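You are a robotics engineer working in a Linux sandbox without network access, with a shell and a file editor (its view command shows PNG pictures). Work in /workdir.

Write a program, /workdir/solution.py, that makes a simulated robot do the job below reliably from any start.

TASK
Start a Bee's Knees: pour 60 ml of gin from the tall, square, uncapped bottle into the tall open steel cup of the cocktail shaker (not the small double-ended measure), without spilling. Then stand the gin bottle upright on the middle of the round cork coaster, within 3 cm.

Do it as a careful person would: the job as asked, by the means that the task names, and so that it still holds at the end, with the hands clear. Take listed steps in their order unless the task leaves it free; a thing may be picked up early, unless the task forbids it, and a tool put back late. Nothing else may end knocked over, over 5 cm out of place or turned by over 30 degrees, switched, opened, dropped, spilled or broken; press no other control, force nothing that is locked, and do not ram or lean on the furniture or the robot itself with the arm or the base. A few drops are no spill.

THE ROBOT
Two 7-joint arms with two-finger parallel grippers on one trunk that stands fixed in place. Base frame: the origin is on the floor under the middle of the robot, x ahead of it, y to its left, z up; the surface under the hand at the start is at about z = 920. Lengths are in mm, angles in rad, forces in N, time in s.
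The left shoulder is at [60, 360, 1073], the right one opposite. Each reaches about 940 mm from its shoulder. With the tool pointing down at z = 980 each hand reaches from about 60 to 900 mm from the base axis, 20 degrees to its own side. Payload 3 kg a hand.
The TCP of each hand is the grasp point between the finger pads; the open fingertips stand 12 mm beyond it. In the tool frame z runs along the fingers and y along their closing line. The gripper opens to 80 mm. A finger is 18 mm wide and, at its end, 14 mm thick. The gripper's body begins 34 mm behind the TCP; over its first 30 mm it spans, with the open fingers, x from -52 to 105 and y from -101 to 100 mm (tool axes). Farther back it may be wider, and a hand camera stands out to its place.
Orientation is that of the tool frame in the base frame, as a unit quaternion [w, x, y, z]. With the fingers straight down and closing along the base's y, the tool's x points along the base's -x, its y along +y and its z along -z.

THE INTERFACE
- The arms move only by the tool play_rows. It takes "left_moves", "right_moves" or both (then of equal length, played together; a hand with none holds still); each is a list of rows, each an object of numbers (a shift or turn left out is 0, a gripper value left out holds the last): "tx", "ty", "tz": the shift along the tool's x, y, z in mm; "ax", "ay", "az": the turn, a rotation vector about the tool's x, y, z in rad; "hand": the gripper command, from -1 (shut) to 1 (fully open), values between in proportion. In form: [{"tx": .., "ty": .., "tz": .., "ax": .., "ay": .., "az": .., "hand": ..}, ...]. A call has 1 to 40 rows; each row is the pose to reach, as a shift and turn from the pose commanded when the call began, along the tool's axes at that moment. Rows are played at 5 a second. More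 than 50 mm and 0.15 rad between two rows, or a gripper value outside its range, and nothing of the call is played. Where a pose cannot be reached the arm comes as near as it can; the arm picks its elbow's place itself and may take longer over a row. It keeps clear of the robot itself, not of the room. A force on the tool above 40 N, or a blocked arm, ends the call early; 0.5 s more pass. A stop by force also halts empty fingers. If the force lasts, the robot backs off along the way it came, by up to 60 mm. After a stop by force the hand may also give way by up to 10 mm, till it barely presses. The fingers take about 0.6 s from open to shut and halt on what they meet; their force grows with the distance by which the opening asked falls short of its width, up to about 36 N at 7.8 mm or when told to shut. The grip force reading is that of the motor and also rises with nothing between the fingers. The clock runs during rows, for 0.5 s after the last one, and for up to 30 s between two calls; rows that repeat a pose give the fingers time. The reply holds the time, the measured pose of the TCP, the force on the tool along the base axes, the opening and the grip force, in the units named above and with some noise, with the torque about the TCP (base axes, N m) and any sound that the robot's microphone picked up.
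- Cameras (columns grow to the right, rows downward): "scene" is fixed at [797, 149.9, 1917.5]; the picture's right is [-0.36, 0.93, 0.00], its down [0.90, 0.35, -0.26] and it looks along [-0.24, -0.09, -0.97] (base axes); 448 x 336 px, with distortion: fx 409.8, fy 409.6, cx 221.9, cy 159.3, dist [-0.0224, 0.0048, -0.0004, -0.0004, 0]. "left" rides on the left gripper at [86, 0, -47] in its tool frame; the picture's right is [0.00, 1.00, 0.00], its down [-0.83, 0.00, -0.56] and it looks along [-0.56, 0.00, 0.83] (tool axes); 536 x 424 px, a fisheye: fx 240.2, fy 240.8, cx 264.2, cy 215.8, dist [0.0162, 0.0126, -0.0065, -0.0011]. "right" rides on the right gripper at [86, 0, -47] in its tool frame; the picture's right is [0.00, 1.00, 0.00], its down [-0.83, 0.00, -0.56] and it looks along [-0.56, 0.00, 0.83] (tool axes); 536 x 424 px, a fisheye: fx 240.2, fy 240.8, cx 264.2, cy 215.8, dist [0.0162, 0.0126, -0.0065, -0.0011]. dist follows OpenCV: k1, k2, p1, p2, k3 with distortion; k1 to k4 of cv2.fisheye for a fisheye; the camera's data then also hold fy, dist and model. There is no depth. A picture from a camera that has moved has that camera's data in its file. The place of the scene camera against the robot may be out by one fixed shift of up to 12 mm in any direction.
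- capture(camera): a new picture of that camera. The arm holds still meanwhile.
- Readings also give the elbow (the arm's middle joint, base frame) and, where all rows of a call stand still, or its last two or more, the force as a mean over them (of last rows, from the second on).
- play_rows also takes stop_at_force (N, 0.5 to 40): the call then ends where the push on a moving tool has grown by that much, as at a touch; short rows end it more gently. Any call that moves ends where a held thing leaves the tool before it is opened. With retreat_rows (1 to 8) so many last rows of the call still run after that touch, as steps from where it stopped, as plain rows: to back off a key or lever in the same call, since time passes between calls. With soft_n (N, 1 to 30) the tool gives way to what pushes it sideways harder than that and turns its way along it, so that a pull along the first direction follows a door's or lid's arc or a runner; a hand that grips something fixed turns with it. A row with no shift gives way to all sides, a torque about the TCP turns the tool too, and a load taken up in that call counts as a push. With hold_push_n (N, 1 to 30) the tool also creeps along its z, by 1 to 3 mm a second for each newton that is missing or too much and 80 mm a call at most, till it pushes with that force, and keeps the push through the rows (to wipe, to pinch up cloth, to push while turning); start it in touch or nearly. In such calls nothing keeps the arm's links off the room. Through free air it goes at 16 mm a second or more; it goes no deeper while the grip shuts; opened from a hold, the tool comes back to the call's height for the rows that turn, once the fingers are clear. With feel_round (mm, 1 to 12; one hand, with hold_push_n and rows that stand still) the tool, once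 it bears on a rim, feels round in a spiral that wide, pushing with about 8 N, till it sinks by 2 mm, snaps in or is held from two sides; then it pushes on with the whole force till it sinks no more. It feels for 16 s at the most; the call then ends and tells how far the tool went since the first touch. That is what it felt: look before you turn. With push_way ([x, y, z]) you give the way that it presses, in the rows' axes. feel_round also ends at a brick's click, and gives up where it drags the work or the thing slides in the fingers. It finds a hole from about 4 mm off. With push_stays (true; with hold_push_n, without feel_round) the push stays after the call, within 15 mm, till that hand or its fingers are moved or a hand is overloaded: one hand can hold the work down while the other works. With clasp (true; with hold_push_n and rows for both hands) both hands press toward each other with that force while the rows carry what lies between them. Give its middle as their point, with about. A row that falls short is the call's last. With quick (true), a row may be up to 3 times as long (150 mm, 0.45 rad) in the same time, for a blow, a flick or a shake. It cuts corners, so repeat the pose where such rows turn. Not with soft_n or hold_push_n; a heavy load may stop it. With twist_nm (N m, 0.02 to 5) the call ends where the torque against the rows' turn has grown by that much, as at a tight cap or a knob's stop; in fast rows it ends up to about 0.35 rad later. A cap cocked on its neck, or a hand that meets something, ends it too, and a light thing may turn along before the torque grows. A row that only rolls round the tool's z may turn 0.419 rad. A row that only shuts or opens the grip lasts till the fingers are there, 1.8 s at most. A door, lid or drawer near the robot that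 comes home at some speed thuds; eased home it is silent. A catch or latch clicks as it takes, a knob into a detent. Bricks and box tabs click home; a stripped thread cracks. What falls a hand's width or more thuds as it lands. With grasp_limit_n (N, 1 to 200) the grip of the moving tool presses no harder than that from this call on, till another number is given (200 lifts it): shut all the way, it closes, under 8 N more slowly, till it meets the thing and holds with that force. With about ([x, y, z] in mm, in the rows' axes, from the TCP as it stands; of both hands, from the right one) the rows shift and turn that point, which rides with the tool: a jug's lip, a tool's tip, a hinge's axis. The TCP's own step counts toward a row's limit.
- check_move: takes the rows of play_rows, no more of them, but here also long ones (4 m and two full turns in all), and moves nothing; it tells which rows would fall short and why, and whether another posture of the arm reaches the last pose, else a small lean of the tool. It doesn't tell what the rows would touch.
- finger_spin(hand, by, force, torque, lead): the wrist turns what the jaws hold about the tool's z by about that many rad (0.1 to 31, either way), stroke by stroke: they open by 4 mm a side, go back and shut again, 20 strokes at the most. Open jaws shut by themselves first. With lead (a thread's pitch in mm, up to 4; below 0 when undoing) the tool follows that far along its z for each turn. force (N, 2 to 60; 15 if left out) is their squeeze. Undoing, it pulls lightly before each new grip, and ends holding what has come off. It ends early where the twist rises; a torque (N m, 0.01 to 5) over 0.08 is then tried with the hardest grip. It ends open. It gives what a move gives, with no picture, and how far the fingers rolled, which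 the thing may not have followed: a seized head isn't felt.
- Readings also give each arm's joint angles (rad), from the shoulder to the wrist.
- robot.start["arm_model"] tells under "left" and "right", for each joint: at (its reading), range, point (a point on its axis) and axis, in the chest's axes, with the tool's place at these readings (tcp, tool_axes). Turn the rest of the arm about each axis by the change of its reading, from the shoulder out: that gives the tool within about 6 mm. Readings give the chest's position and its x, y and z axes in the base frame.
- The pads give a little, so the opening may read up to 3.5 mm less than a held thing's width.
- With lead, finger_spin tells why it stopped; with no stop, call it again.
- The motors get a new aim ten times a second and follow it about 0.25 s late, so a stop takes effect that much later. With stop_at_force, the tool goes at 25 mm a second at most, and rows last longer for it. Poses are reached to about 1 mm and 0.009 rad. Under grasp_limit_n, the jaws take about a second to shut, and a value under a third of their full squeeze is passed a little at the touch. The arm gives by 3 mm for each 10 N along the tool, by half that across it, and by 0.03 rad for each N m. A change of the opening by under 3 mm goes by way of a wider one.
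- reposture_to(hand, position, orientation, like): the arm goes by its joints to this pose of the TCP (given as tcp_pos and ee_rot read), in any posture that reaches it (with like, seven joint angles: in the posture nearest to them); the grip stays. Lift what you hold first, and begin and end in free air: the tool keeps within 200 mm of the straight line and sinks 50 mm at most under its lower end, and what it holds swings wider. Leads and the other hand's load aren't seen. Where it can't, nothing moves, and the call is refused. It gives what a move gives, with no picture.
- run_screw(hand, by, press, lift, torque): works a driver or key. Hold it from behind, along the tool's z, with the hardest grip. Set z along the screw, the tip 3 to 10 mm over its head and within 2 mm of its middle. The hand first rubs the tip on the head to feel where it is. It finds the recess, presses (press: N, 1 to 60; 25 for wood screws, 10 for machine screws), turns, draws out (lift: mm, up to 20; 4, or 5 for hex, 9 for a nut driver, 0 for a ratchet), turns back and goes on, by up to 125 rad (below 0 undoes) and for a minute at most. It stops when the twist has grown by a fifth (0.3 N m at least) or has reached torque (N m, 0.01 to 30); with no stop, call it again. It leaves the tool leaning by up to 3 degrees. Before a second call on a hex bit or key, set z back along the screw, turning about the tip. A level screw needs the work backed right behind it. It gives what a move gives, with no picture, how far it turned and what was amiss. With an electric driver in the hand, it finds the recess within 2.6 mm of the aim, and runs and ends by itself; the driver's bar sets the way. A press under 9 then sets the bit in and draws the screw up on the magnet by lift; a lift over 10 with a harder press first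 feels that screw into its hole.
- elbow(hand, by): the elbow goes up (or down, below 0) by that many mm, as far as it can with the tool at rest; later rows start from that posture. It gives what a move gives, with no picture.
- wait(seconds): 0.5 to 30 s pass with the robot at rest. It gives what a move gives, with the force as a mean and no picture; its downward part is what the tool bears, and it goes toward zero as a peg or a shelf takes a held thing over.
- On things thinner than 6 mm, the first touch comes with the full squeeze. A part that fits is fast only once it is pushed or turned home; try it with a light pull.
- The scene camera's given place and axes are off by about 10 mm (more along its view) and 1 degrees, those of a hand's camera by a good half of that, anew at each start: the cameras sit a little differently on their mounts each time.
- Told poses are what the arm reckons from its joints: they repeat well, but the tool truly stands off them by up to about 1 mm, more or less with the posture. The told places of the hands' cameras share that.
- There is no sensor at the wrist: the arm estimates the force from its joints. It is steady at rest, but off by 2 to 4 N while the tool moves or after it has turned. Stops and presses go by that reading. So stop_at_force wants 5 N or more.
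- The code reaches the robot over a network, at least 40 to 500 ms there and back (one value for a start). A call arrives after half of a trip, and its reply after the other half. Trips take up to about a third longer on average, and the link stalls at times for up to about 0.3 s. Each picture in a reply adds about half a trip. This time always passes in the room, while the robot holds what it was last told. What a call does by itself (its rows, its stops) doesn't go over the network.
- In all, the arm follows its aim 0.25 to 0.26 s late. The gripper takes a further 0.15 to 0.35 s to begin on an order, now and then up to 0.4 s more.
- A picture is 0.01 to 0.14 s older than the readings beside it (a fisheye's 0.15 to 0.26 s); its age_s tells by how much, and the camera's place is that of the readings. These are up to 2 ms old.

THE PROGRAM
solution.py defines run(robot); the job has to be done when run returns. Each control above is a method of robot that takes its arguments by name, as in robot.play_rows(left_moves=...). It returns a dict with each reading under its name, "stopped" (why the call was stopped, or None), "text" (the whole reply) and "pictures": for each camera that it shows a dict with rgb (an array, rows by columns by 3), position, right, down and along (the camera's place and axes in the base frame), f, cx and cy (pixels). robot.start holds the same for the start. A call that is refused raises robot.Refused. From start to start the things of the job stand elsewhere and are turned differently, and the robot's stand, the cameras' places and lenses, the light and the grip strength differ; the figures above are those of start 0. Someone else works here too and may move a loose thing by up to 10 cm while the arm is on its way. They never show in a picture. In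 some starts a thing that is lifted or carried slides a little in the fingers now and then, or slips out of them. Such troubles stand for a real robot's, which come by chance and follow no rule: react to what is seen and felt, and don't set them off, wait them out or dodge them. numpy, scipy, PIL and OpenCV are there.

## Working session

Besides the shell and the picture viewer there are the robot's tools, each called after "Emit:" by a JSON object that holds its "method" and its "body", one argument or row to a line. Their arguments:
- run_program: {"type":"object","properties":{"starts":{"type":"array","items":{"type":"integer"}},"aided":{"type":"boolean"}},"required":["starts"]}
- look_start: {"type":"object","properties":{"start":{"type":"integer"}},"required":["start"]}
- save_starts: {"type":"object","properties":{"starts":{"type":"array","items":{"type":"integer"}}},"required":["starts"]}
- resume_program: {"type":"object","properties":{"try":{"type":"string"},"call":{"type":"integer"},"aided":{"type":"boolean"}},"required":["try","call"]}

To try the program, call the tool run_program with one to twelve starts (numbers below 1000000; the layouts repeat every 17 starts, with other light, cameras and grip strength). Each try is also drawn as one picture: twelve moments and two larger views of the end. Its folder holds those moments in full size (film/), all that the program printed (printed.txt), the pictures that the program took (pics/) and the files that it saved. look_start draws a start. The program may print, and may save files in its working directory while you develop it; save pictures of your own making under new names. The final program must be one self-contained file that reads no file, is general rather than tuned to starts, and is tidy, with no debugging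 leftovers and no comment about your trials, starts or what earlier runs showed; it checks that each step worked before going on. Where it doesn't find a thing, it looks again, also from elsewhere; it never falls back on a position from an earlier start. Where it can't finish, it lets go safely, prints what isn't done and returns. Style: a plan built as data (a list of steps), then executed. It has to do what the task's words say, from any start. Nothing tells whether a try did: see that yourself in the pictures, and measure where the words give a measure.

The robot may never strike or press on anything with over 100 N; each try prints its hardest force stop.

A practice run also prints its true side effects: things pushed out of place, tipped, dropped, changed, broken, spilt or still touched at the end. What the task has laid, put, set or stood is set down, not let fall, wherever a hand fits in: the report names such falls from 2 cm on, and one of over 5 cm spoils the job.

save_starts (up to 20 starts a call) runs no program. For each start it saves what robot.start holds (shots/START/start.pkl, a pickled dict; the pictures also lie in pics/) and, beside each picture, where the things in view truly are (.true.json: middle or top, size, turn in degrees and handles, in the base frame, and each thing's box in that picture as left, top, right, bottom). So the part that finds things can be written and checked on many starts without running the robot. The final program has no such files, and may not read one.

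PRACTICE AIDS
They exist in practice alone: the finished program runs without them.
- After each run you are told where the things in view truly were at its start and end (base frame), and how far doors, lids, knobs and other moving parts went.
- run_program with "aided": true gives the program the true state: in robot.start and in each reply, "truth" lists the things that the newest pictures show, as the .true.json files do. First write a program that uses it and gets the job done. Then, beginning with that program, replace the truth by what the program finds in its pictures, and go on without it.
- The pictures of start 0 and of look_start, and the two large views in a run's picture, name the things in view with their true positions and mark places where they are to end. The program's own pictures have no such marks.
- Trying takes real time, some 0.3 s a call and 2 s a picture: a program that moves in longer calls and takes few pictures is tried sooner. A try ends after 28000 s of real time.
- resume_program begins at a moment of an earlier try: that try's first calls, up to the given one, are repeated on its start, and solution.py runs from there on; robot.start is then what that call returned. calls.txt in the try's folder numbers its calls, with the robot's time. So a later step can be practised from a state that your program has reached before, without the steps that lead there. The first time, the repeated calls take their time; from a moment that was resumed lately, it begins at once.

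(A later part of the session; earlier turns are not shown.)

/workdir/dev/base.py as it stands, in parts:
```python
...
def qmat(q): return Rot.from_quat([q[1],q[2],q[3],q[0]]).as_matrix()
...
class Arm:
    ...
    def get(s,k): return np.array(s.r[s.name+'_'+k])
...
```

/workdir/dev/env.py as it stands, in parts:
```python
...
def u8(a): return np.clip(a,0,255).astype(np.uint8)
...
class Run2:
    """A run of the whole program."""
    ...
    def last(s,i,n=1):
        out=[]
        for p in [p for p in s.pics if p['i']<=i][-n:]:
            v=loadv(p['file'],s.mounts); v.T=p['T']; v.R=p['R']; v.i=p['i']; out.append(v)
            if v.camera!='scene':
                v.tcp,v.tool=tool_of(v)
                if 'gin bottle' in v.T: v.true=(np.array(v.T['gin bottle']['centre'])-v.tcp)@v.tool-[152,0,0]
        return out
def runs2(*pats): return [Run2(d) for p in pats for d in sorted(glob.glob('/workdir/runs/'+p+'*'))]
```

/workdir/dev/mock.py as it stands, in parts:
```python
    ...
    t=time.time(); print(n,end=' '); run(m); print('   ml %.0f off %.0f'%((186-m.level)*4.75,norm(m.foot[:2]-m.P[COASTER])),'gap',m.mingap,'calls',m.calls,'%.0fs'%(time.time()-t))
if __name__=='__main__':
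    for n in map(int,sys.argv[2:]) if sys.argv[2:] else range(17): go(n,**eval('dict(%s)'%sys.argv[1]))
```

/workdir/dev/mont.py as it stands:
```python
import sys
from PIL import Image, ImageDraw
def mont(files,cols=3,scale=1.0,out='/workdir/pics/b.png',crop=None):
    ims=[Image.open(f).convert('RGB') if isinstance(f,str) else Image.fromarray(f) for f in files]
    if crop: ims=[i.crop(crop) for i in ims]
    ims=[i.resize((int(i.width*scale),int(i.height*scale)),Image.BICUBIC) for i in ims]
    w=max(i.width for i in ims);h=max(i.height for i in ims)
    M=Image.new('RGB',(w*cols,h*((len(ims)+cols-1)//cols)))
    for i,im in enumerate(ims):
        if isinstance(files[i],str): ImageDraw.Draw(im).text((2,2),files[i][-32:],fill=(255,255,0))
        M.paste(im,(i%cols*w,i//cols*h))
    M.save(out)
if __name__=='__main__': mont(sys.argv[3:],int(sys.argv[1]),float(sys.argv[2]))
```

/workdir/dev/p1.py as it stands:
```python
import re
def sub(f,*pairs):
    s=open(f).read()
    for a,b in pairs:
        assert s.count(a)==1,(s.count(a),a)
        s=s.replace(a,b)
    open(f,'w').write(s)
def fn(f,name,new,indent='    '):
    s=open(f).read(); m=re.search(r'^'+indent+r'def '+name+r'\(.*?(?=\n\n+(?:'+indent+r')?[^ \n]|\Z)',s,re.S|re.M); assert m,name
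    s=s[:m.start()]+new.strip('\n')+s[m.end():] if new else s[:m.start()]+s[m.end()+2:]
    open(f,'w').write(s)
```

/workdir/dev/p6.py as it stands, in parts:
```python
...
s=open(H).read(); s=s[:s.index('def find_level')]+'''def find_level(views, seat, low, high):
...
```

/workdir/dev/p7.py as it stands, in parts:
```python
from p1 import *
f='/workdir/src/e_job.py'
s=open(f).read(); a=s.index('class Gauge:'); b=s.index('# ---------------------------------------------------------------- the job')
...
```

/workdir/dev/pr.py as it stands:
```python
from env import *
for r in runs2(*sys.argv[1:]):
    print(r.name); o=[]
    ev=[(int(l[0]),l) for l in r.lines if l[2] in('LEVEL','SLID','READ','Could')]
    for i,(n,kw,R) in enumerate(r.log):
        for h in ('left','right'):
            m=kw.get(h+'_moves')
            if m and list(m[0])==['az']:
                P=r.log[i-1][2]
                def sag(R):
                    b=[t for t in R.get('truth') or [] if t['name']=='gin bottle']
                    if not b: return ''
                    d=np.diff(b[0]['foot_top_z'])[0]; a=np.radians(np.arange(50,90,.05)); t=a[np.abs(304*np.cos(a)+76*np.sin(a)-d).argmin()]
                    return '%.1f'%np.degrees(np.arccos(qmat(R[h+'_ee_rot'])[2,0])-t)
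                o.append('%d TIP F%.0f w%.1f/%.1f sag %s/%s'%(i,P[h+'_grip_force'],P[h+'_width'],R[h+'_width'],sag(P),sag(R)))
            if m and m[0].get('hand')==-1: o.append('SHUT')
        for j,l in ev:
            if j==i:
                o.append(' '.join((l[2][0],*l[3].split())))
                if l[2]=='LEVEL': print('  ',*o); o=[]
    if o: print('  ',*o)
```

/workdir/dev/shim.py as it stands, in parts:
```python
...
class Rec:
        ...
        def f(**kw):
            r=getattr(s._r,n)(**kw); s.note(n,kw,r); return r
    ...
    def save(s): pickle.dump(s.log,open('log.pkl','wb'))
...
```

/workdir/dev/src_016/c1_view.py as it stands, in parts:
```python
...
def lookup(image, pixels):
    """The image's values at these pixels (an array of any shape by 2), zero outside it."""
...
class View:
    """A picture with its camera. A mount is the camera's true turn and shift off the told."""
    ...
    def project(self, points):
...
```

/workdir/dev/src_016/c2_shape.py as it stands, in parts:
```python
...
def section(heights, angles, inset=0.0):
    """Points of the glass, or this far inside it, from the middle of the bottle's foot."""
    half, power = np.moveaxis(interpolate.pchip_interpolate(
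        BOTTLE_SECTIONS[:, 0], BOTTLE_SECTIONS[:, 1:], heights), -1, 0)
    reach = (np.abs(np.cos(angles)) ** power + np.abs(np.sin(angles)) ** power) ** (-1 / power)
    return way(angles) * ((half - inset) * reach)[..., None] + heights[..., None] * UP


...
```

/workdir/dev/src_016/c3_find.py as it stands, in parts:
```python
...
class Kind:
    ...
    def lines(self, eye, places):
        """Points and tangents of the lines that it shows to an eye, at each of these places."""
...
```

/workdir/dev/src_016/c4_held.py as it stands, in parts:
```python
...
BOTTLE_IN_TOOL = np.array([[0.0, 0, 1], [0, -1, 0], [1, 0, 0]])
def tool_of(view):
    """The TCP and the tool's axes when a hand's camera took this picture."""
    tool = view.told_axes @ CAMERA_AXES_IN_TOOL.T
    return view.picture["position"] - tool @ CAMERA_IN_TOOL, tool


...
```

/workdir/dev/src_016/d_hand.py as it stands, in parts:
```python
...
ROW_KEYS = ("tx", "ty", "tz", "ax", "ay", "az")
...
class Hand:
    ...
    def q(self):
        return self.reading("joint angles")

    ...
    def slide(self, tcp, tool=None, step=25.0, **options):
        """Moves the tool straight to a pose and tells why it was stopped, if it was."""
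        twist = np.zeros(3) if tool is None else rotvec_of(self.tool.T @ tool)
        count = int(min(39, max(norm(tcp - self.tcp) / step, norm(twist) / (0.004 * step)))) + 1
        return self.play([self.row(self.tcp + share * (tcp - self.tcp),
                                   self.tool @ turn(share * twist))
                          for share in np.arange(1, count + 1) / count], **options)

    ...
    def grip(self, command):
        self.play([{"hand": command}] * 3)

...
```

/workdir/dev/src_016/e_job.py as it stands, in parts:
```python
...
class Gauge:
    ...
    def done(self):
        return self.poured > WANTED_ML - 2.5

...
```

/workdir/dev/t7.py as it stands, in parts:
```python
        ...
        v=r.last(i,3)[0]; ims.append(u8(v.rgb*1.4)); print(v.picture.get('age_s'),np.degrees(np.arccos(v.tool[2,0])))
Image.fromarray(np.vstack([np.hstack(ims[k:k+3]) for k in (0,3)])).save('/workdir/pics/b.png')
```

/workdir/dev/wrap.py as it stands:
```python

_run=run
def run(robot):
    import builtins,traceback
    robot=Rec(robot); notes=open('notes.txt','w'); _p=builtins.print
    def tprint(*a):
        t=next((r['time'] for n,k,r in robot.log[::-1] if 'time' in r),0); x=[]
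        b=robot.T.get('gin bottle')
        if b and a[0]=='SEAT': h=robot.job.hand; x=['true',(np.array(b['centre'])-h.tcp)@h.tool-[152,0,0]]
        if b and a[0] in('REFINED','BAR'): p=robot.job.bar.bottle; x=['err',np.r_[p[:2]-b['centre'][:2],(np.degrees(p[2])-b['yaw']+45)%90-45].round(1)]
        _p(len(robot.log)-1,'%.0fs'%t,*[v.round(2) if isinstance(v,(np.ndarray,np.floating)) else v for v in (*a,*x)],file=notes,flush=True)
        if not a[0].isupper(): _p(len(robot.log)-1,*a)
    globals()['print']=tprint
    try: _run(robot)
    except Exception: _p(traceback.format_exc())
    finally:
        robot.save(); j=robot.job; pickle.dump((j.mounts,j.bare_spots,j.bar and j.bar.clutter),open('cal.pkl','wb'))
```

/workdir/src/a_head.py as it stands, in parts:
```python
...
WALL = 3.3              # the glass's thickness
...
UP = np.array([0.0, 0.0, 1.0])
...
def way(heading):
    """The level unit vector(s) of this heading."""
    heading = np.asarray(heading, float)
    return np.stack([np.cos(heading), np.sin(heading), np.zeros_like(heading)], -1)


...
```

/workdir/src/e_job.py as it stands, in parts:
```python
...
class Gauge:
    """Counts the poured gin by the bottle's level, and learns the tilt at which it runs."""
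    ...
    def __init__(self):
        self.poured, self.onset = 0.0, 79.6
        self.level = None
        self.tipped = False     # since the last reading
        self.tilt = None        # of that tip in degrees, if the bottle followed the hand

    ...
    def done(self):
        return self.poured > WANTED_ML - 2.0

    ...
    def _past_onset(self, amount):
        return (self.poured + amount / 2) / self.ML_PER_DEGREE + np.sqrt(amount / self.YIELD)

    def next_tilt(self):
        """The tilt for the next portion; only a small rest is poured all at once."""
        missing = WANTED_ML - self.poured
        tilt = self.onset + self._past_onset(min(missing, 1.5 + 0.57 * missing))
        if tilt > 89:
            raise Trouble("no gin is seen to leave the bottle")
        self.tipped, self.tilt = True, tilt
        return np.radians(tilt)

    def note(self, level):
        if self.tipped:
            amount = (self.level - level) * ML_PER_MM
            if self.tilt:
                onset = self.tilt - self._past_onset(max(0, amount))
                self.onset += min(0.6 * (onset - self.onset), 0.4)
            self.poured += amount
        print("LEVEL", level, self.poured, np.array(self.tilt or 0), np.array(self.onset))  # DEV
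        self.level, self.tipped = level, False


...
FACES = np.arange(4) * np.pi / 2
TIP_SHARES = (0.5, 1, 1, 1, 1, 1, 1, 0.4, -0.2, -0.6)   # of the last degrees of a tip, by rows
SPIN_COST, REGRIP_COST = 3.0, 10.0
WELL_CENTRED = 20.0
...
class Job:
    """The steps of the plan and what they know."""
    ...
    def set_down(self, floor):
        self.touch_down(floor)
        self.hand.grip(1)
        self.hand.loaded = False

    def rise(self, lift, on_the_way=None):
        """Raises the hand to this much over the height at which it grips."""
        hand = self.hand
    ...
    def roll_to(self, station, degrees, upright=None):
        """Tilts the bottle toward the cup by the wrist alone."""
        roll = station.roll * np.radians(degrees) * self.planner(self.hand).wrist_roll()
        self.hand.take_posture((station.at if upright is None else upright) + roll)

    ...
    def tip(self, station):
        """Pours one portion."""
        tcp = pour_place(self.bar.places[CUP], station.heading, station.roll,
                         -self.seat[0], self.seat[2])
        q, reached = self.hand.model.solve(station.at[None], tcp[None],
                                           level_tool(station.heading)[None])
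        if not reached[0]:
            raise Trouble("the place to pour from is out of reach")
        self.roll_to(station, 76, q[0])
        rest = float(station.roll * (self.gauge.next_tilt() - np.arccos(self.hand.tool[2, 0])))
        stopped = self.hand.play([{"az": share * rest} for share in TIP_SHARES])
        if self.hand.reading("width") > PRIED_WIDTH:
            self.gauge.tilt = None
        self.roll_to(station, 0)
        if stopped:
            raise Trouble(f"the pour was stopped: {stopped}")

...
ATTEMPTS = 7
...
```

```bash
cd /workdir/dev; python pr.py 017 2>&1 | cut -c1-220; sed -n 1,40p ../runs/017_start114/notes.txt | cut -c1-150
```

```text
017_start102
   SHUT SHUT R 184.4 0.24 0.12 S [-0.1 0.3 0.3] 0.9 L 186.8 0.0 0 79.6
   151 TIP F24 w75.1/75.1 sag / R 176.9 0.2 0.08 S [0. 0.1 0.3] 0.9 L 181.1 27.08 83.26 79.9
   172 TIP F24 w75.1/75.1 sag / R 174.5 0.26 0.02 S [-0.4 0.2 0.1] 1.2 L 177.7 43.23 83.01 80.08
   193 TIP F24 w75.1/75.1 sag / R 173.6 0.27 0.04 S [-0.2 0.2 0.2] 0.6 L 176.3 49.88 82.69 80.36
   214 TIP F24 w75.1/75.1 sag / R 170.6 0.27 0.1 S [-0.4 0.3 0. ] 0.8 L 173.1 65.08 82.68 79.91
017_start104
   SHUT SHUT R 184.6 0.17 0.1 S [-0.2 0.2 -0.2] 0.3 L 186.2 0.0 0 79.6
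   151 TIP F22 w75.2/75.2 sag / SHUT R 180.7 0.19 0.1 S [-0.3 0.3 -0.2] -0.2 L 182.0 19.95 83.26 80.0
   180 TIP F22 w75.0/75.0 sag / R 175.6 0.2 0.12 S [-0.2 0.3 -0.3] 0.1 L 177.0 43.7 83.27 80.02
   201 TIP F22 w75.5/75.5 sag / R 175.5 0.19 0.11 S [0.2 0. 0. ] 0.2 L 177.1 43.23 0 80.02
   222 TIP F22 w75.2/75.2 sag / SHUT SHUT SHUT R 174.5 0.21 0.11 S [-0.1 0.4 0. ] 0.2 L 175.8 49.4 82.63 80.33
   268 TIP F22 w75.0/75.0 sag / R 173.7 0.2 0.13 S [-0.2 0.1 -0.1] 0.2 L 175.3 51.78 82.67 80.73
   290 TIP F22 w75.5/76.2 sag / SHUT SHUT R 173.7 0.22 0.12 S [-0.3 0.5 -0.2] -0.3 L 174.6 55.1 0 80.73
   327 TIP F22 w75.2/75.2 sag / R 171.6 0.22 0.12 S [0.1 0.1 0. ] -0.3 L 172.7 64.13 82.75 80.39
017_start110
   SHUT SHUT R 181.5 0.32 0.08 S [-0.4 0.3 0.2] 3.3 L 186.5 0.0 0 79.6
   152 TIP F25 w75.2/75.2 sag / R 173.3 0.27 0.07 S [-0.5 0.5 0.1] 2.8 L 177.9 40.85 83.26 79.44
   173 TIP F25 w75.2/75.2 sag / R 171.3 0.27 0.08 S [-0.1 0.2 0.1] 3.1 L 176.0 49.88 82.13 79.63
   194 TIP F25 w74.8/75.2 sag / R 168.3 0.26 0.09 S [-0.3 0.4 0.2] 3.2 L 173.2 63.18 81.95 79.28
017_start112
   SHUT SHUT R 184.0 0.26 0.04 S [-0.8 -0.4 0. ] 0.0 L 185.5 0.0 0 79.6
   152 TIP F42 w74.8/74.8 sag / R 175.9 0.25 0.02 S [-0.8 -0.4 0. ] 0.0 L 177.3 38.95 83.26 79.49
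   170 TIP F41 w74.8/74.8 sag / R 174.9 0.25 0.03 S [ 0.3 -0.1 0.1] 0.0 L 176.2 44.18 82.25 79.89
   188 TIP F42 w74.8/74.8 sag / R 172.3 0.26 0.05 S [0.3 0. 0.1] 0.0 L 173.7 56.05 82.46 79.82
   206 TIP F42 w74.8/74.8 sag / C not pour the gin into the shaker's cup: the bottle has slid in the fingers. SHUT R 169.7 0.27 0.04 S [-0.1 -0.1 -0.1] 0.0 L 171.1 68.4 81.77 79.24
017_start114
   SHUT R 185.1 0.26 0.13 S [ 0.1 -0.1 0.1] 0.7 L 188.2 0.0 0 79.6
   93 TIP F40 w74.9/74.9 sag / R 178.1 0.29 0.11 S [ 0. -0.2 0. ] 0.8 L 181.0 34.2 83.26 79.65
   114 TIP F40 w74.9/74.9 sag / R 172.7 0.22 0.15 S [-6.2 -0.2 1.2] 1.0 S felt 11.4 C not pour the gin into the shaker's cup: the left hand did not arrive: stopped in row 3 (left hand): the force on the tool changed by a
   SHUT
017_start66
   SHUT SHUT R 179.7 0.35 0.12 S [ 0.6 -0.2 0. ] 6.7 L 187.9 0.0 0 79.6
   153 TIP F32 w75.2/75.2 sag / R 171.3 0.36 0.09 S [0.4 0. 0.1] 7.1 L 179.7 38.95 83.26 79.49
   178 TIP F32 w75.2/75.2 sag / R 168.1 0.36 0.05 S [ 0.4 -0.1 0. ] 7.0 L 176.3 55.1 82.25 79.37
   203 TIP F33 w75.2/74.9 sag / R 167.5 0.36 0.02 S [0.1 0. 0.1] 7.8 L 176.5 54.15 81.38 79.77
   228 TIP F33 w74.9/74.9 sag / R 166.5 0.36 0.02 S [ 0. -0.1 0.1] 6.8 L 174.6 63.18 81.85 79.47
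39 51s BAR [477.8  -62.6    1.09] [761. -32.] [ 928.5 -102.5] 21
39 51s TAKE left 332.29 [11.17 12.76]
46 88s SEE 3 [0.5 0.  0. ] 0.21
49 95s SEE 1 [0.  0.5 0. ] 0.26
52 101s SEE 1 [0. 0. 0.] 0.28
52 101s REFINED [477.8  -62.4    1.08]
58 111s SEAT [-139.2    0.4    8.7] 0.24 74.9 40.0
62 115s SEAT [-139.4    0.5    8.6] 0.26 74.9 39.7
63 118s STATION 36.0 1.0 True 0.39 [ 0.87  0.28 -0.19  2.02 -1.7   1.35 -0.83]
69 122s AGAIN shaker's cup 3 0.19
71 124s SEAT [-139.2    0.3    8.6] 0.25 74.9 39.9
74 133s SEAT [-139.2    0.4    8.7] 0.3 74.9 40.6
75 135s TOUCH 28.5
77 138s TOUCH 7.7
78 139s TOUCH 7.6
80 140s SEAT [-146.1    0.4    9.9] 0.3 74.9 40.2
89 149s READ 185.1 0.26 0.13
89 149s SLID [ 0.1 -0.1  0.1] 0.7
89 149s LEVEL 188.2 0.0 0 79.6
91 151s AGAIN rim of the shaker's cup 1 0.44
96 160s SEAT [-146.     0.3   10. ] 0.3 74.9 40.2
98 165s TOUCH 0.9
99 166s TOUCH 0.9
101 167s SEAT [-146.1    0.3   10. ] 0.3 74.9 39.9
110 176s READ 178.1 0.29 0.11
110 176s SLID [ 0.  -0.2  0. ] 0.8
110 176s LEVEL 181.0 34.2 83.26 79.65
112 178s AGAIN rim of the shaker's cup 1 0.49
117 187s SEAT [-146.2    0.3    9.9] 0.31 74.9 39.7
119 192s TOUCH 0.9
120 193s TOUCH 0.8
122 194s SEAT [-146.1    0.3   10. ] 0.3 74.9 39.7
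131 203s READ 172.7 0.22 0.15
131 203s SLID [-6.2 -0.2  1.2] 1.0
133 207s TOUCH 12.5
134 208s TOUCH 12.4
134 208s SLID felt 11.4
137 210s SEAT [-157.3    0.3   12. ] 0.26 74.9 39.6
139 214s TOUCH 1.5
140 215s TOUCH 1.4
```

```bash
cd /workdir/dev; cat > u1.py <<'E'
from env import *
import re
def nums(s): return np.array([float(x) for x in re.findall(r'-?\d+\.?\d*',s)])
def reads(r):
    out=[]
    for k,l in enumerate(r.lines):
        if l[2]=='LEVEL':
            rd=[m for m in r.lines[:k] if m[2]=='READ'][-1]; j=r.lines.index(rd)
            seat=nums([m for m in r.lines[:j] if m[2]=='SEAT'][-1][3])[:3]; err=nums(r.lines[j+1][3])[3]
            vs=r.last(int(rd[0]),3); V=[]
            for v in vs:
                w=View(v.camera,v.picture,r.mounts[v.camera],fingers_in_the_way=False); w.file=v.file; w.R=v.R; w.true=getattr(v,'true',None); V.append(w)
            out.append(dict(views=V,seat=seat,err=err,level=nums(l[3])[0],tilt=nums(l[3])[2]))
    return out
if __name__=='__main__':
    r=Run2(sys.argv[1]); rows=[]
    for d in reads(r):
        row=[]; levels=np.arange(195,162,-.2)-d['err']
        wall=section(np.zeros(300),np.radians(np.linspace(-100,100,300)),WALL)
        for view in d['views']:
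            tcp,tool=tool_of(view); axes=tool@BOTTLE_IN_TOOL
            edge=(wall-np.outer(wall@axes[2]/axes[2,2],UP))@axes.T
            pts=tcp+tool@d['seat']+edge+levels[:,None,None]*axes[:,2]
            im=u8(lookup(view.rgb,view.project(pts))).copy(); y=int(round((195-d['level'])/.2)); im[y,:12]=(255,0,0); im[y,144:156]=(255,0,0); im[-1]=0; im[:,-1]=0
            row.append(im)
        rows.append(np.hstack(row))
    Image.fromarray(np.vstack(rows)).save('/workdir/pics/b.png')
E
python u1.py 017_start102
```

```text
(no output)
```

View /workdir/pics/b.png

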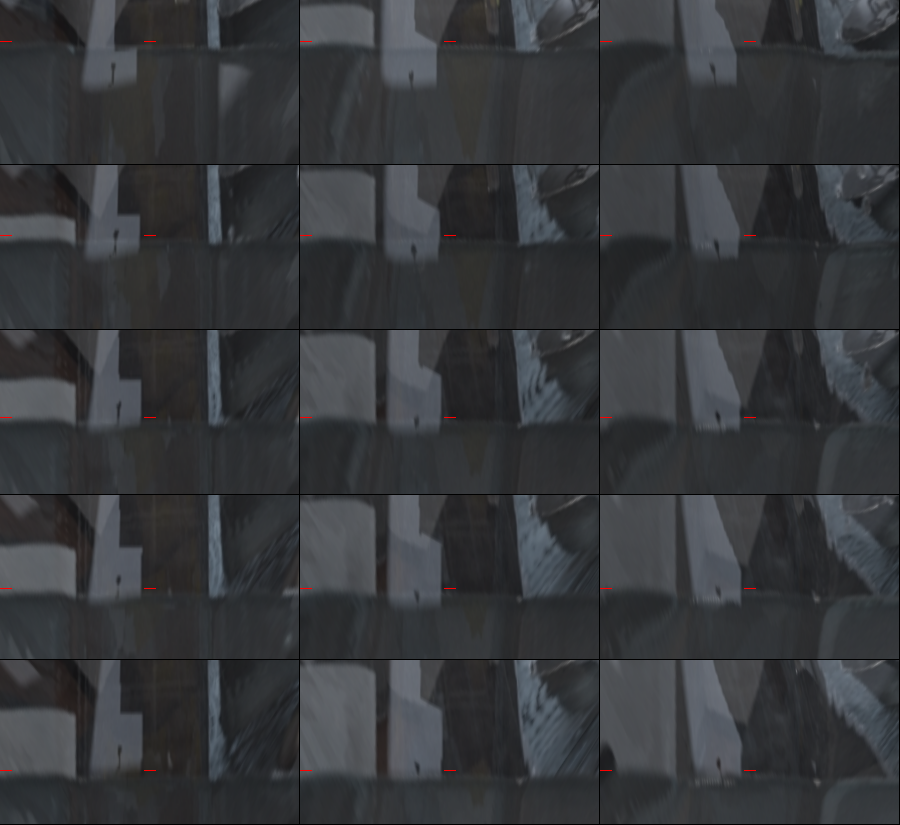

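```bash
cd /workdir/dev; cat > ft3.py <<'E'
from env import *
for r in runs2('016','017'):
    lv=[(int(l[0]),l[3]) for l in r.lines if l[2]=='LEVEL']; o=[]
    for i,(n,kw,R) in enumerate(r.log):
        for h in ('left','right'):
            m=kw.get(h+'_moves')
            if m and list(m[0])==['az']:
                P=r.log[i-1][2]; t=lambda R:np.degrees(np.arccos(qmat(R[h+'_ee_rot'])[2,0]))
                az=np.degrees([abs(x['az']) for x in m]); tilt=t(P)+max(az)
                b=[l for j,l in lv if j<i]; a=[l for j,l in lv if j>i]
                if not a or R[h+'_width']>75.4: continue
                p0=float(b[-1].split()[1]); p1=float(a[0].split()[1]); am=max(0,p1-p0)
                o.append('%.2f/%.2f dt%.1f on%.1f'%(t(P)-76,t(R)-76+.6*max(az),P['time']-r.log[i-2][2]['time'],tilt-(p0+am/2)/68-np.sqrt(am/3.1)))
    print(r.name[4:],' | '.join(o))
print(r.log[i-3][2]['text'][:1500] if 0 else '')
E
python ft3.py
```

```text
Traceback (most recent call last):
  File "/workdir/dev/ft3.py", line 13, in <module>
    o.append('%.2f/%.2f dt%.1f on%.1f'%(t(P)-76,t(R)-76+.6*max(az),P['time']-r.log[i-2][2]['time'],tilt-(p0+am/2)/68-np.sqrt(am/3.1)))
                                                                             ~~~~~~~~~~~~~^^^^^^^^
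KeyError: 'time'
```

```bash
cd /workdir/dev; sed -i "s/r.log\[i-2\]\[2\]\['time'\]/r.log[i-3][2].get('time',0)/" ft3.py; python ft3.py
```

```text
start38 -0.59/0.05 dt3.2 on80.0 | -0.30/0.05 dt3.2 on79.9 | -0.53/0.23 dt3.1 on79.6
start40 -0.49/0.35 dt3.6 on80.0 | -0.80/0.40 dt3.6 on79.9 | -0.60/0.30 dt3.5 on80.1
start51 -0.55/0.27 dt3.1 on80.7 | -0.51/0.14 dt3.1 on80.0
start59 -0.79/0.18 dt3.0 on79.5 | -0.71/-0.00 dt2.9 on79.8 | -0.89/0.02 dt2.9 on80.4
start64 -0.41/-0.16 dt2.8 on80.7 | -0.36/-0.23 dt2.8 on80.9 | -0.59/0.22 dt2.9 on80.9 | -0.88/0.06 dt2.8 on80.8
start67 -0.73/0.30 dt2.9 on79.6 | -0.60/0.58 dt2.8 on79.6 | -0.78/0.22 dt3.0 on79.5
start102 -0.79/0.26 dt3.1 on80.1 | -0.71/0.34 dt3.1 on80.2 | -0.40/-0.11 dt3.2 on80.5 | -0.68/0.22 dt3.3 on79.6
start104 -0.50/0.04 dt2.8 on80.6 | -0.51/0.37 dt2.8 on80.0 | -0.78/0.36 dt2.8 on80.5 | -0.35/0.23 dt2.8 on81.1 | -0.74/0.19 dt2.8 on80.2
start110 -0.67/0.12 dt3.0 on79.3 | -0.75/0.12 dt2.9 on79.8 | -0.79/0.02 dt3.1 on79.0
start112 -0.47/0.29 dt2.8 on79.4 | -0.53/0.49 dt2.8 on80.3 | -0.28/-0.03 dt3.0 on79.8 | -0.68/0.33 dt2.8 on78.9
start114 -0.39/0.17 dt2.7 on79.7 | -0.69/0.34 dt2.7 on79.0
start66 -0.58/0.31 dt251.2 on79.4 | -0.47/0.34 dt279.8 on79.3 | -0.28/0.14 dt308.2 on80.6 | -0.56/0.22 dt336.7 on79.3
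```

```bash
cd /workdir/dev; cat > sim.py <<'E'
import numpy as np
rng=np.random.default_rng(0)
def go(a,b,gain,cap,thr,p,Y=1):
    out=[]
    for _ in range(1500):
        t0=rng.uniform(79.3,80.7); V=0; P=0; on=79.6; n=0; e0=rng.normal(0,1)
        while P<thr and n<20:
            m=60-P; y=Y if m<15 else 1; f=lambda A:(P+A/2)/68+np.sqrt(A/3.1/y)
            t=on+f(min(m,a+b*m)); x=t+rng.normal(0,.38)-t0
            for _ in range(4): V+=y*(3.1*max(0,x-V/68)**2 if p==2 else 7.7*max(0,x-.6-V/65)**1.5)/4
            A=V+rng.normal(0,1)-e0-P; on+=min(gain*(t-f(max(A,0))-on),cap); P+=A; n+=1
        out.append((V,n))
    o=np.array(out); return '%.1f±%.1f p1 %.1f p95 %.1f p99 %.1f n%.1f/%d'%(o[:,0].mean(),o[:,0].std(),*np.percentile(o[:,0],[1,95,99]),o[:,1].mean(),o[:,1].max())
for pol in [(1.5,.57,.6,.4,58),(1.5,.57,.4,.3,57.5),(0.5,.57,.4,.3,57.5),(0,.6,.4,.25,57),(0,.6,.35,.3,57.5)]:
    print(pol,go(*pol,2),'|',go(*pol,1.5),'|',go(*pol,1.5,.5))
E
python sim.py
```

```text
(1.5, 0.57, 0.6, 0.4, 58) 61.4±3.2 p1 56.2 p95 67.5 p99 70.6 n4.0/7 | 61.8±3.6 p1 56.1 p95 68.3 p99 73.4 n4.1/9 | 60.7±2.7 p1 56.0 p95 65.7 p99 68.5 n4.0/7
(1.5, 0.57, 0.4, 0.3, 57.5) 60.9±3.2 p1 55.6 p95 66.9 p99 72.0 n4.1/7 | 61.0±3.3 p1 55.5 p95 67.3 p99 70.6 n4.3/9 | 60.1±2.5 p1 55.5 p95 64.7 p99 67.4 n4.1/8
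(0.5, 0.57, 0.4, 0.3, 57.5) 60.3±2.9 p1 55.4 p95 65.5 p99 68.3 n4.5/8 | 60.6±3.3 p1 55.3 p95 66.9 p99 71.0 n4.8/9 | 59.7±2.2 p1 55.5 p95 63.8 p99 65.5 n4.6/8
(0, 0.6, 0.4, 0.25, 57) 59.7±2.7 p1 55.0 p95 64.8 p99 67.5 n4.4/8 | 60.0±3.1 p1 54.8 p95 65.8 p99 69.0 n4.8/9 | 59.1±2.3 p1 54.8 p95 63.2 p99 65.9 n4.6/9
(0, 0.6, 0.35, 0.3, 57.5) 60.0±2.6 p1 55.5 p95 64.7 p99 68.8 n4.7/9 | 60.3±3.1 p1 55.2 p95 66.2 p99 69.7 n4.9/10 | 59.5±2.3 p1 55.3 p95 63.8 p99 66.4 n4.7/10
```

```bash
cd /workdir/dev; sed -n 41,75p ../runs/017_start114/notes.txt | cut -c1-150; cat lg2.py; python lg2.py 017_start114 131 150 2>&1 | cut -c1-170
```

```text
143 219s Could not pour the gin into the shaker's cup: the left hand did not arrive: stopped in row 3 (left hand): the force on the tool changed by as
184 273s BAR [655.   100.2    0.62] [761.5 -31.5] [ 928.  -102.5] 17
184 273s TAKE left 35.75 [10.43]
190 295s SEE 3 [1.  2.5 0. ] 0.17
193 302s SEE 1 [1.5 1.5 0. ] 0.19
196 308s SEE 1 [1.  1.5 0. ] 0.22
196 308s REFINED [655.4  101.2    0.64]
202 318s SEAT [-139.6    0.4    7.2] 0.27 74.9 40.6
204 322s Could not pour the gin into the shaker's cup: the bottle has slipped.
206 323s TOUCH 85.3
207 324s TOUCH 85.5
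249 380s BAR [657.2   97.2    0.62] [761.5 -31.5] [ 928.5 -103. ] 19
249 380s TAKE left 35.73 [10.43]
255 404s SEE 3 [0.5 2.5 0. ] 0.15
258 410s SEE 1 [2. 2. 0.] 0.19
261 417s SEE 1 [1.  1.5 0. ] 0.22
261 417s REFINED [658.    98.6    0.63]
267 427s SEAT [-139.     0.6    7.8] 0.28 74.9 40.0
271 431s SEAT [-139.1    0.6    7.8] 0.25 74.9 40.1
272 434s STATION 36.0 1.0 True 0.39 [ 0.43  0.28  0.29  2.02 -1.78  1.45 -0.85]
277 436s AGAIN shaker's cup 3 0.2
279 438s SEAT [-139.4    0.6    7.6] 0.26 74.9 40.4
282 446s SEAT [-139.2    0.6    7.8] 0.28 74.9 40.2
284 451s TOUCH 0.8
285 452s TOUCH 0.8
287 454s SEAT [-139.4    0.6    7.7] 0.3 74.9 39.9
296 463s READ 172.9 0.33 0.13
296 463s SLID [ 0.3 -0.1  0.2] 0.6
296 463s LEVEL 175.7 59.38 82.56 79.27
300 467s SEAT [-139.4    0.5    7.8] 0.27 74.9 40.4
304 490s SEAT [-139.8    0.3    7.7] 0.24 74.9 39.6
306 501s TOUCH 0.3
307 502s TOUCH 0.3
348 557s BAR [505.   100.6    0.53] [761.5 -32. ] [ 928.  -102.5] 23
348 557s TAKE right 120.29 [10.04  2.39 10.03]
from env import *
r=Run2(sys.argv[1]); h=sys.argv[2]
for span in sys.argv[3:]:
    a,b=map(int,span.split('-'))
    for i in range(a,b+1):
        n,kw,R=r.log[i]
        if h+'_tcp_pos' in R:
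            t=np.array(R[h+'_tcp_pos']); M=qmat(R[h+'_ee_rot'])
            print(i,n[:6],'%.0f'%R['time'],t.round(),'hd%.0f tl%.0f'%(np.degrees(np.arctan2(M[1,2],M[0,2])),np.degrees(np.arccos(min(1,M[2,0])))),'F',np.round(R[h+'_force']),R[h+'_width'],np.round(R[h+'_joint angles'],2),'STOP' if R.get('stopped') else '')
        for l in r.lines:
            if int(l[0])==i: print('     ',l[2],l[3][:100].strip() if len(l)>3 else '')
Traceback (most recent call last):
  File "/workdir/dev/lg2.py", line 4, in <module>
    a,b=map(int,span.split('-'))
    ^^^
ValueError: not enough values to unpack (expected 2, got 1)
```

```bash
cd /workdir/dev; python lg2.py 017_start114 left 72-78 139-148 199-211 2>&1 | cut -c1-75; python - <<'E'
from env import *
r=Run2('017_start114')
for i in (203,204): print(r.log[i][2]['text'][:600].replace('\n',' ; '))
print([(i,l) for i,x in enumerate(r.log) for l in x[2].get('text','').split('\n') if 'sound' in l or 'thud' in l or 'heard' in l])
E
```

```text
72 play_r 131 [ 653.  102. 1105.] hd36 tl0 F [ -2.   1. -12.] 74.9 [ 0.83  
73 wait 133 [ 654.  102. 1104.] hd36 tl0 F [ -3.   2. -12.] 74.9 [ 0.83  0.
      SEAT [-139.2    0.4    8.7] 0.3 74.9 40.6
75 play_r 135 [ 654.  101. 1088.] hd36 tl0 F [  2.   2. -13.] 74.9 [ 0.83  
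      TOUCH 28.5
76 play_r 136 [ 654.  102. 1074.] hd36 tl0 F [  1.  -0. -13.] 74.9 [ 0.83  
77 play_r 138 [ 654.  102. 1067.] hd36 tl0 F [-3. -0. -9.] 74.9 [ 0.83  0.3
      TOUCH 7.7
78 play_r 139 [ 653.  102. 1067.] hd36 tl0 F [  0.   0. -11.] 74.9 [ 0.83  
      TOUCH 7.6
139 play_r 214 [ 654.  100. 1079.] hd36 tl0 F [ 0. -2. -9.] 74.9 [ 0.83  0.
      TOUCH 1.5
140 play_r 215 [ 653.  100. 1079.] hd36 tl0 F [ 0.  0. -9.] 74.9 [ 0.84  0.
      TOUCH 1.4
141 play_r 217 [ 653.  100. 1080.] hd36 tl0 F [-2. -2. -1.] 80.0 [ 0.84  0.
142 play_r 218 [ 652.   99. 1079.] hd36 tl0 F [-1. -2. -0.] 80.0 [ 0.84  0.
143 play_r 219 [ 652.  100. 1076.] hd36 tl0 F [-2.  0. -2.] 80.0 [ 0.83  0.
      Could not pour the gin into the shaker's cup: the left hand did not a
144 play_r 220 [ 653.  100. 1076.] hd36 tl0 F [-3.  0. -1.] 80.0 [ 0.83  0.
145 play_r 223 [ 604.   65. 1076.] hd36 tl0 F [-1.  1. -0.] 80.0 [ 0.9   0.
146 play_r 226 [ 603.   64. 1290.] hd36 tl0 F [-2.  1.  0.] 80.0 [ 0.88  0.
147 repost 228 [ 535.  478. 1364.] hd103 tl57 F [ 0. -2.  2.] 80.0 [ 0.21 -
148 repost 230 [ 370.  548. 1493.] hd-54 tl104 F [ 0.  0. -1.] 80.0 [-0.41 
199 play_r 315 [ 648.   96. 1060.] hd37 tl0 F [-1.  0. -1.] 74.9 [ 0.32  0.
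200 play_r 316 [ 648.   96. 1077.] hd37 tl0 F [ -2.  -0. -16.] 74.9 [ 0.31 
201 wait 318 [ 648.   96. 1077.] hd37 tl0 F [ -2.   0. -16.] 74.9 [ 0.32  0
      SEAT [-139.6    0.4    7.2] 0.27 74.9 40.6
203 play_r 320 [ 648.   95. 1144.] hd37 tl1 F [1. 0. 6.] 72.2 [ 0.3   0.24 
204 wait 322 [ 648.   95. 1144.] hd37 tl1 F [2. 0. 6.] 72.2 [ 0.3   0.24  0
      Could not pour the gin into the shaker's cup: the bottle has slipped.
205 play_r 322 [ 649.   95. 1144.] hd37 tl0 F [ 1. -1.  6.] 72.2 [ 0.3   0.
206 play_r 323 [ 649.   95. 1145.] hd36 tl0 F [ 2. -2. -1.] 71.8 [ 0.3   0.
      TOUCH 85.3
207 play_r 324 [ 649.   95. 1145.] hd36 tl1 F [ 4. -2.  1.] 71.8 [ 0.3   0.
      TOUCH 85.5
208 play_r 326 [ 648.   96. 1145.] hd37 tl1 F [2. 0. 1.] 80.0 [ 0.3   0.23 
209 play_r 327 [ 648.   96. 1145.] hd37 tl1 F [1. 1. 1.] 80.0 [ 0.3   0.23 
210 play_r 329 [ 597.   58. 1144.] hd37 tl1 F [2. 0. 0.] 80.0 [ 0.37  0.21 
211 play_r 332 [ 596.   57. 1291.] hd37 tl1 F [ 2. -1. -1.] 80.0 [ 0.36  0.
time: 320.2 ; left_tcp_pos: [647.9, 95.4, 1144.1] ; left_ee_rot: [-0.221, 0.667, 0.223, 0.676] ; left_force: [1.3, 0.3, 5.9] ; left_ft_torque: [0.12, -0.09, -0.49] ; left_width: 72.2 ; left_grip_force: 39.7 ; left_joint angles: [0.302, 0.243, 0.454, 2.005, -1.778, 1.492, -0.909] ; left_elbow: [189.9, 281.1, 1361.9] ; right_tcp_pos: [370.7, -547.1, 1492.9] ; right_ee_rot: [0.11, -0.46, 0.879, 0.054] ; right_force: [-0.4, -1.5, 2.0] ; right_ft_torque: [0.33, 0.17, 0.12] ; right_width: 80.0 ; right_grip_force: 0.0 ; right_joint angles: [-0.456, -0.225, -0.192, 1.166, 0.248, 2.183, -1.463] ; right_elbow: [61.0, -378.0, 1398.9] ; l
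time: 321.5 ; left_tcp_pos: [647.9, 95.4, 1144.1] ; left_ee_rot: [-0.221, 0.666, 0.223, 0.676] ; left_force: [1.6, 0.3, 5.8] ; left_mean force: [1.48, 0.36, 5.78] ; left_ft_torque: [0.11, -0.09, -0.45] ; left_width: 72.2 ; left_grip_force: 40.2 ; left_joint angles: [0.302, 0.243, 0.454, 2.005, -1.778, 1.492, -0.911] ; left_elbow: [189.9, 281.1, 1361.9] ; right_tcp_pos: [370.7, -547.1, 1492.9] ; right_ee_rot: [0.11, -0.46, 0.879, 0.054] ; right_force: [-0.1, -2.3, 1.1] ; right_mean force: [-0.4, -2.07, 1.27] ; right_ft_torque: [0.46, 0.2, 0.16] ; right_width: 80.0 ; right_grip_force: 0.0 ; right_joint angles: [-0.456, -0.225, -
[]
```

```bash
cd /workdir/dev; python - <<'E'
from env import *
r=Run2('017_start114')
for i in (140,141,142,143,144):
    n,kw,R=r.log[i]; print(i,R['time'],np.round(list(kw['left_moves'][-1].values()),3),len(kw['left_moves']),R['left_tcp_pos'],R['left_force'],R['left_ft_torque'],(R['stopped'] or '')[:20])
import collections
for r in runs2('016','017'):
    o=[]
    for i,(n,kw,R) in enumerate(r.log):
        if R.get('stopped') and kw.get('stop_at_force')!=6:
            m=kw.get('left_moves') or kw.get('right_moves'); o.append((i,R['stopped'][15:17],len(m or []),m and [round(m[-1].get(k,0)) for k in ROW_KEYS[:3]]))
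    print(r.name,o)
E
```

```text
140 215.4 [-7.5  0.  -0.   0.  -0.   0. ] 4 [653.4, 100.3, 1078.7] [0.3, 0.0, -9.1] [0.09, -0.1, -0.09] stopped in row 3 (le
141 217.2 [1] 3 [652.9, 99.5, 1080.0] [-2.1, -1.6, -1.3] [0.11, -0.22, -0.1] 
142 218.2 [-20.    -0.11  -0.66   0.    -0.    -0.  ] 5 [652.3, 99.3, 1078.7] [-1.0, -2.1, -0.5] [0.0, 0.21, 0.11] stopped in row 3 (le
143 219.3 [-18.7    0.08  -0.06   0.    -0.    -0.  ] 4 [651.9, 99.5, 1076.0] [-2.3, 0.4, -1.9] [0.06, -0.23, -0.11] stopped in row 3 (le
144 220.5 [1] 3 [652.6, 100.2, 1076.4] [-3.4, 0.1, -1.3] [0.06, -0.18, -0.19] 
016_start38 []
016_start40 []
016_start51 []
016_start59 []
016_start64 []
016_start67 [(131, '3 ', 12, [-156, -66, 53])]
017_start102 []
017_start104 [(58, '5 ', 7, [-12, -1, 6])]
017_start110 []
017_start112 [(56, '6 ', 6, [-9, 1, 5])]
017_start114 [(142, '3 ', 5, [-20, 0, -1]), (143, '3 ', 4, [-19, 0, 0])]
017_start66 []
```

```bash
cd /workdir/dev; cat > p8.py <<'E'
from p1 import *
f='/workdir/src/e_job.py'
sub(f,('''        self.roll_to(station, 76, q[0])
        rest = float(station.roll * (self.gauge.next_tilt() - np.arccos(self.hand.tool[2, 0])))
''','''        self.roll_to(station, READY_TILT, q[0])
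        self.hand.rest(2.0)     # till the gin has stopped sloshing
        rest = float(station.roll * np.radians(self.gauge.next_tilt() - READY_TILT))
'''),('TIP_SHARES = (0.5, 1, 1, 1, 1, 1, 1, 0.4, -0.2, -0.6)   # of the last degrees of a tip, by rows\n','READY_TILT = 76.0       # degrees, at which no gin runs yet\nTIP_SHARES = (0.5, 1, 1, 1, 1, 1, 1, 0.4, -0.2, -0.6)   # of the tilt beyond that, row by row\n'),
('return np.radians(tilt)','return tilt'),('0.0, 79.6','0.0, 80.2'),('WANTED_ML - 2.0','WANTED_ML - 2.5'),
('''        """The tilt for the next portion; only a small rest is poured all at once."""
        missing = WANTED_ML - self.poured
        tilt = self.onset + self._past_onset(min(missing, 1.5 + 0.57 * missing))
''','''        """The tilt in degrees for the next portion, which is a good half of what is missing."""
        tilt = self.onset + self._past_onset(0.6 * (WANTED_ML - self.poured))
'''),('min(0.6 * (onset - self.onset), 0.4)','min(0.4 * (onset - self.onset), 0.3)'),
('''        self.hand.grip(1)
        self.hand.loaded = False

    def rise''','''        self.hand.grip(1)
        self.hand.loaded = False
        self.hand.slide(self.hand.tcp - 10 * way(self.hand.heading), step=5)

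    def rise'''))
E
python p8.py; cat > e8.py <<'E'

WANTED_ML=120.
_pp=pour_place; _tip=Job.tip
def tip(self,st):
    global pour_place,TIP_SHARES
    pour_place=lambda c,h,*a:_pp(c,h,*a)-70*way(h)
    g=self.gauge; g.n=getattr(g,'n',0)+1
    TIP_SHARES=[(0.5,1,1,1,1,1,1,.4,-.2,-.6),(0.5,1,1,.4,-.2,-.6),(.3,.6,.85,.96,1,1,1,.4,-.2,-.6)][g.n%3]
    try: _tip(self,st)
    finally: pour_place=_pp
Job.tip=tip
def nt(s):
    s.tipped=True; s.tilt=s.onset+s._past_onset(6); return s.tilt
Gauge.next_tilt=nt
_n=Gauge.note
def note(s,l):
    o=s.onset; _n(s,l); s.onset=o+(s.onset-o)*.4
Gauge.note=note
PLAN=PLAN[:4]; ATTEMPTS=1
E
sh mk.sh shim.py e8.py wrap.py
```

```text
(no output)
```

Emit:
{"method": "run_program", "body": {
  "starts": [39,52,35],
  "aided": true
}}

```text
start 39: the program ran to its end; ended at 1042 s after 613 calls; force stops 0; side effects: spilled 84 ml or g; something was spilt; picture: runs/018_start39/film.png
truly, at the start (base frame, mm): gin bottle middle [787.0, 106.0, 1072.0], turned -29.0 degrees; cocktail shaker middle [524.0, 97.0, 995.0], turned -176.0 degrees; coaster middle [679.0, -97.0, 923.0], turned 157.0 degrees; jigger middle [515.0, 285.0, 978.0], turned -90.0 degrees; cocktail glass middle [456.0, -206.0, 979.0], turned -90.0 degrees; shaker lid middle [653.0, 260.0, 956.0], turned -90.0 degrees; coupe glass middle [385.0, -305.0, 979.0], turned -90.0 degrees
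truly, at the end (base frame, mm): gin bottle middle [686.0, 42.0, 1072.0], turned -18.0 degrees; cocktail shaker middle [524.0, 97.0, 995.0], turned -176.0 degrees; coaster middle [679.0, -97.0, 923.0], turned 157.0 degrees
truly, parts that move: middle bar drawer slides from 0 (shut) to 320 (open) mm: 0 at the start, 0 to 0 on the way, 0 at the end
600 Could not pour the gin into the shaker's cup: the amount could not be measured out.
612 Not done, with 74 ml poured: pour the gin into the shaker's cup

start 52: the program ran to its end; ended at 900 s after 615 calls; force stops 0; side effects: spilled 101 ml or g; something was spilt; picture: runs/018_start52/film.png
truly, at the start (base frame, mm): gin bottle middle [368.0, -12.0, 1072.0], turned -17.0 degrees; cocktail shaker middle [314.0, -133.0, 995.0], turned -142.0 degrees; coaster middle [479.0, 136.0, 923.0], turned -116.0 degrees; shaker lid middle [547.0, -260.0, 956.0], turned 90.0 degrees; ice cube middle [543.0, -400.0, 986.0], turned 129.0 degrees; ice cube middle [518.0, -416.0, 986.0], turned 55.0 degrees; jigger middle [685.0, -285.0, 978.0], turned 90.0 degrees; ice cube middle [542.0, -432.0, 986.0], turned 157.0 degrees; ice cube middle [584.0, -434.0, 984.0], turned -175.0 degrees; ice cube middle [572.0, -418.0, 961.0], turned -59.0 degrees; ice cube middle [605.0, -418.0, 962.0], turned -87.0 degrees; ice cube middle [556.0, -479.0, 986.0], turned -92.0 degrees; ice cube middle [511.0, -452.0, 961.0], turned -93.0 degrees; ice cube middle [590.0, -466.0, 976.0], turned -130.0 degrees; ice cube middle [563.0, -453.0, 961.0], turned -102.0 degrees; ice cube middle [594.0, -407.0, 936.0], turned -107.0 degrees
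truly, at the end (base frame, mm): gin bottle middle [476.0, -79.0, 1072.0], turned 18.0 degrees; cocktail shaker middle [314.0, -133.0, 995.0], turned -142.0 degrees; coaster middle [479.0, 136.0, 923.0], turned -116.0 degrees
truly, parts that move: empty swing-top bottle stopper turns from 0 (shut) to 180 (open) degrees: -0 at the start, -0 to -0 on the way, -0 at the end; empty swing-top bottle bail turns from 0 (shut) to 170 (open) degrees: -0 at the start, -0 to -0 on the way, -0 at the end; empty swing-top bottle lever turns from 0 (shut) to 135 (open) degrees: -0 at the start, -0 to -0 on the way, -0 at the end; middle bar drawer slides from 0 (shut) to 320 (open) mm: 0 at the start, 0 to 0 on the way, 0 at the end
603 Could not pour the gin into the shaker's cup: the amount could not be measured out.
615 Not done, with 88 ml poured: pour the gin into the shaker's cup

start 35: the program ran to its end; ended at 928 s after 615 calls; force stops 0; side effects: spilled 103 ml or g; something was spilt; picture: runs/018_start35/film.png
truly, at the start (base frame, mm): gin bottle middle [368.0, -12.0, 1072.0], turned -17.0 degrees; cocktail shaker middle [314.0, -133.0, 995.0], turned -142.0 degrees; coaster middle [479.0, 136.0, 923.0], turned -116.0 degrees; shaker lid middle [547.0, -260.0, 956.0], turned 90.0 degrees; ice cube middle [543.0, -400.0, 986.0], turned 129.0 degrees; ice cube middle [518.0, -416.0, 986.0], turned 55.0 degrees; ice cube middle [542.0, -432.0, 986.0], turned 157.0 degrees; ice cube middle [584.0, -434.0, 984.0], turned -175.0 degrees
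truly, at the end (base frame, mm): gin bottle middle [477.0, -82.0, 1072.0], turned 18.0 degrees; cocktail shaker middle [314.0, -133.0, 995.0], turned -142.0 degrees; coaster middle [479.0, 136.0, 923.0], turned -116.0 degrees
truly, parts that move: empty swing-top bottle stopper turns from 0 (shut) to 180 (open) degrees: -0 at the start, -0 to -0 on the way, -0 at the end; empty swing-top bottle bail turns from 0 (shut) to 170 (open) degrees: -0 at the start, -0 to -0 on the way, -0 at the end; empty swing-top bottle lever turns from 0 (shut) to 135 (open) degrees: -0 at the start, -0 to -0 on the way, -0 at the end; middle bar drawer slides from 0 (shut) to 320 (open) mm: 0 at the start, 0 to 0 on the way, 0 at the end
603 Could not pour the gin into the shaker's cup: the amount could not be measured out.
615 Not done, with 93 ml poured: pour the gin into the shaker's cup
```

```bash
cd /workdir/dev; cat > ft4.py <<'E'
from env import *
for r in runs2(*sys.argv[1:]):
    lv=[(int(l[0]),l[3]) for l in r.lines if l[2]=='LEVEL']; print(r.name,lv[0][1].split()[0],lv[-1][1].split()[0]); o=[]
    for i,(n,kw,R) in enumerate(r.log):
        for h in ('left','right'):
            m=kw.get(h+'_moves')
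            if m and list(m[0])==['az']:
                P=r.log[i-1][2]; t=lambda R:np.degrees(np.arccos(qmat(R[h+'_ee_rot'])[2,0]))
                az=np.degrees([abs(x['az']) for x in m]); tilt=76+max(az)
                b=[l for j,l in lv if j<i]; a=[l for j,l in lv if j>i]
                p0=float(b[-1].split()[1]); p1=float(a[0].split()[1]) if a else np.nan; am=p1-p0
                o.append('r%d %.2f e%.1f A%4.1f'%((az==az.max()).sum(),tilt-p0/68,t(P)-76,am))
    for k in range(0,len(o),6): print('  ',' | '.join(o[k:k+6]))
E
python ft4.py 018
```

```text
018_start35 187.1 167.5
   r2 81.64 e-1.1 A 1.4 | r3 81.75 e-0.8 A 1.9 | r6 81.86 e-1.4 A 2.4 | r2 81.94 e-1.1 A 1.9 | r3 82.05 e-1.3 A 1.0 | r6 82.17 e-1.2 A 2.4
   r2 82.25 e-1.1 A 0.0 | r3 82.37 e-0.6 A 0.5 | r6 82.49 e-0.8 A17.6 | r2 82.32 e-0.9 A 4.7 | r3 82.35 e-0.6 A 0.5 | r6 82.47 e-1.1 A10.4
   r2 82.39 e-1.0 A 0.0 | r3 82.51 e-1.3 A 2.4 | r6 82.60 e-1.4 A11.9 | r2 82.50 e-1.4 A 4.3 | r3 82.54 e-1.2 A 2.4 | r6 82.62 e-1.0 A10.5
   r2 82.55 e-1.3 A 1.9 | r3 82.65 e-1.0 A 3.3 | r6 82.71 e-1.2 A 5.2 | r2 82.72 e-1.6 A 2.4 | r3 82.81 e-1.3 A 4.3 | r6 82.85 e-1.0 A nan
018_start39 187.2 171.6
   r2 81.64 e-1.3 A 0.5 | r3 81.76 e-1.2 A-0.9 | r6 81.88 e-1.3 A 1.4 | r2 81.99 e-1.3 A 0.0 | r3 82.11 e-0.9 A 1.9 | r6 82.22 e-1.4 A 3.8
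   r2 82.27 e-1.4 A 2.8 | r3 82.34 e-1.4 A 0.0 | r6 82.46 e-1.3 A 6.6 | r2 82.45 e-1.2 A 2.9 | r3 82.52 e-1.2 A 1.9 | r6 82.62 e-1.1 A 7.6
   r2 82.59 e-1.5 A 3.8 | r3 82.64 e-1.2 A 0.5 | r6 82.76 e-1.3 A 7.6 | r2 82.73 e-1.3 A 3.8 | r3 82.78 e-0.9 A 5.2 | r6 82.79 e-1.5 A10.9
   r2 82.71 e-1.4 A 2.4 | r3 82.80 e-1.4 A 5.2 | r6 82.81 e-1.5 A 1.9 | r2 82.91 e-1.3 A 4.3 | r3 82.95 e-1.3 A 0.0 | r6 83.07 e-1.4 A nan
018_start52 186.7 168.2
   r2 81.64 e-0.2 A 1.4 | r3 81.75 e-1.4 A 0.0 | r6 81.87 e-1.0 A 4.8 | r2 81.90 e-0.9 A 2.4 | r3 81.99 e-1.2 A 0.5 | r6 82.11 e-1.2 A 4.8
   r2 82.13 e-0.7 A 6.2 | r3 82.13 e-1.5 A 2.4 | r6 82.22 e-1.0 A 3.3 | r2 82.28 e-1.2 A 2.4 | r3 82.36 e-1.0 A 2.8 | r6 82.44 e-1.1 A 4.8
   r2 82.46 e-1.0 A 4.8 | r3 82.49 e-1.5 A 0.9 | r6 82.61 e-1.4 A 6.6 | r2 82.60 e-1.3 A 2.4 | r3 82.68 e-1.0 A 2.4 | r6 82.77 e-1.4 A 9.0
   r2 82.72 e-1.3 A 1.0 | r3 82.84 e-1.6 A 2.8 | r6 82.91 e-1.2 A11.4 | r2 82.82 e-1.0 A 6.2 | r3 82.81 e-1.1 A 4.8 | r6 82.84 e-0.8 A nan
```

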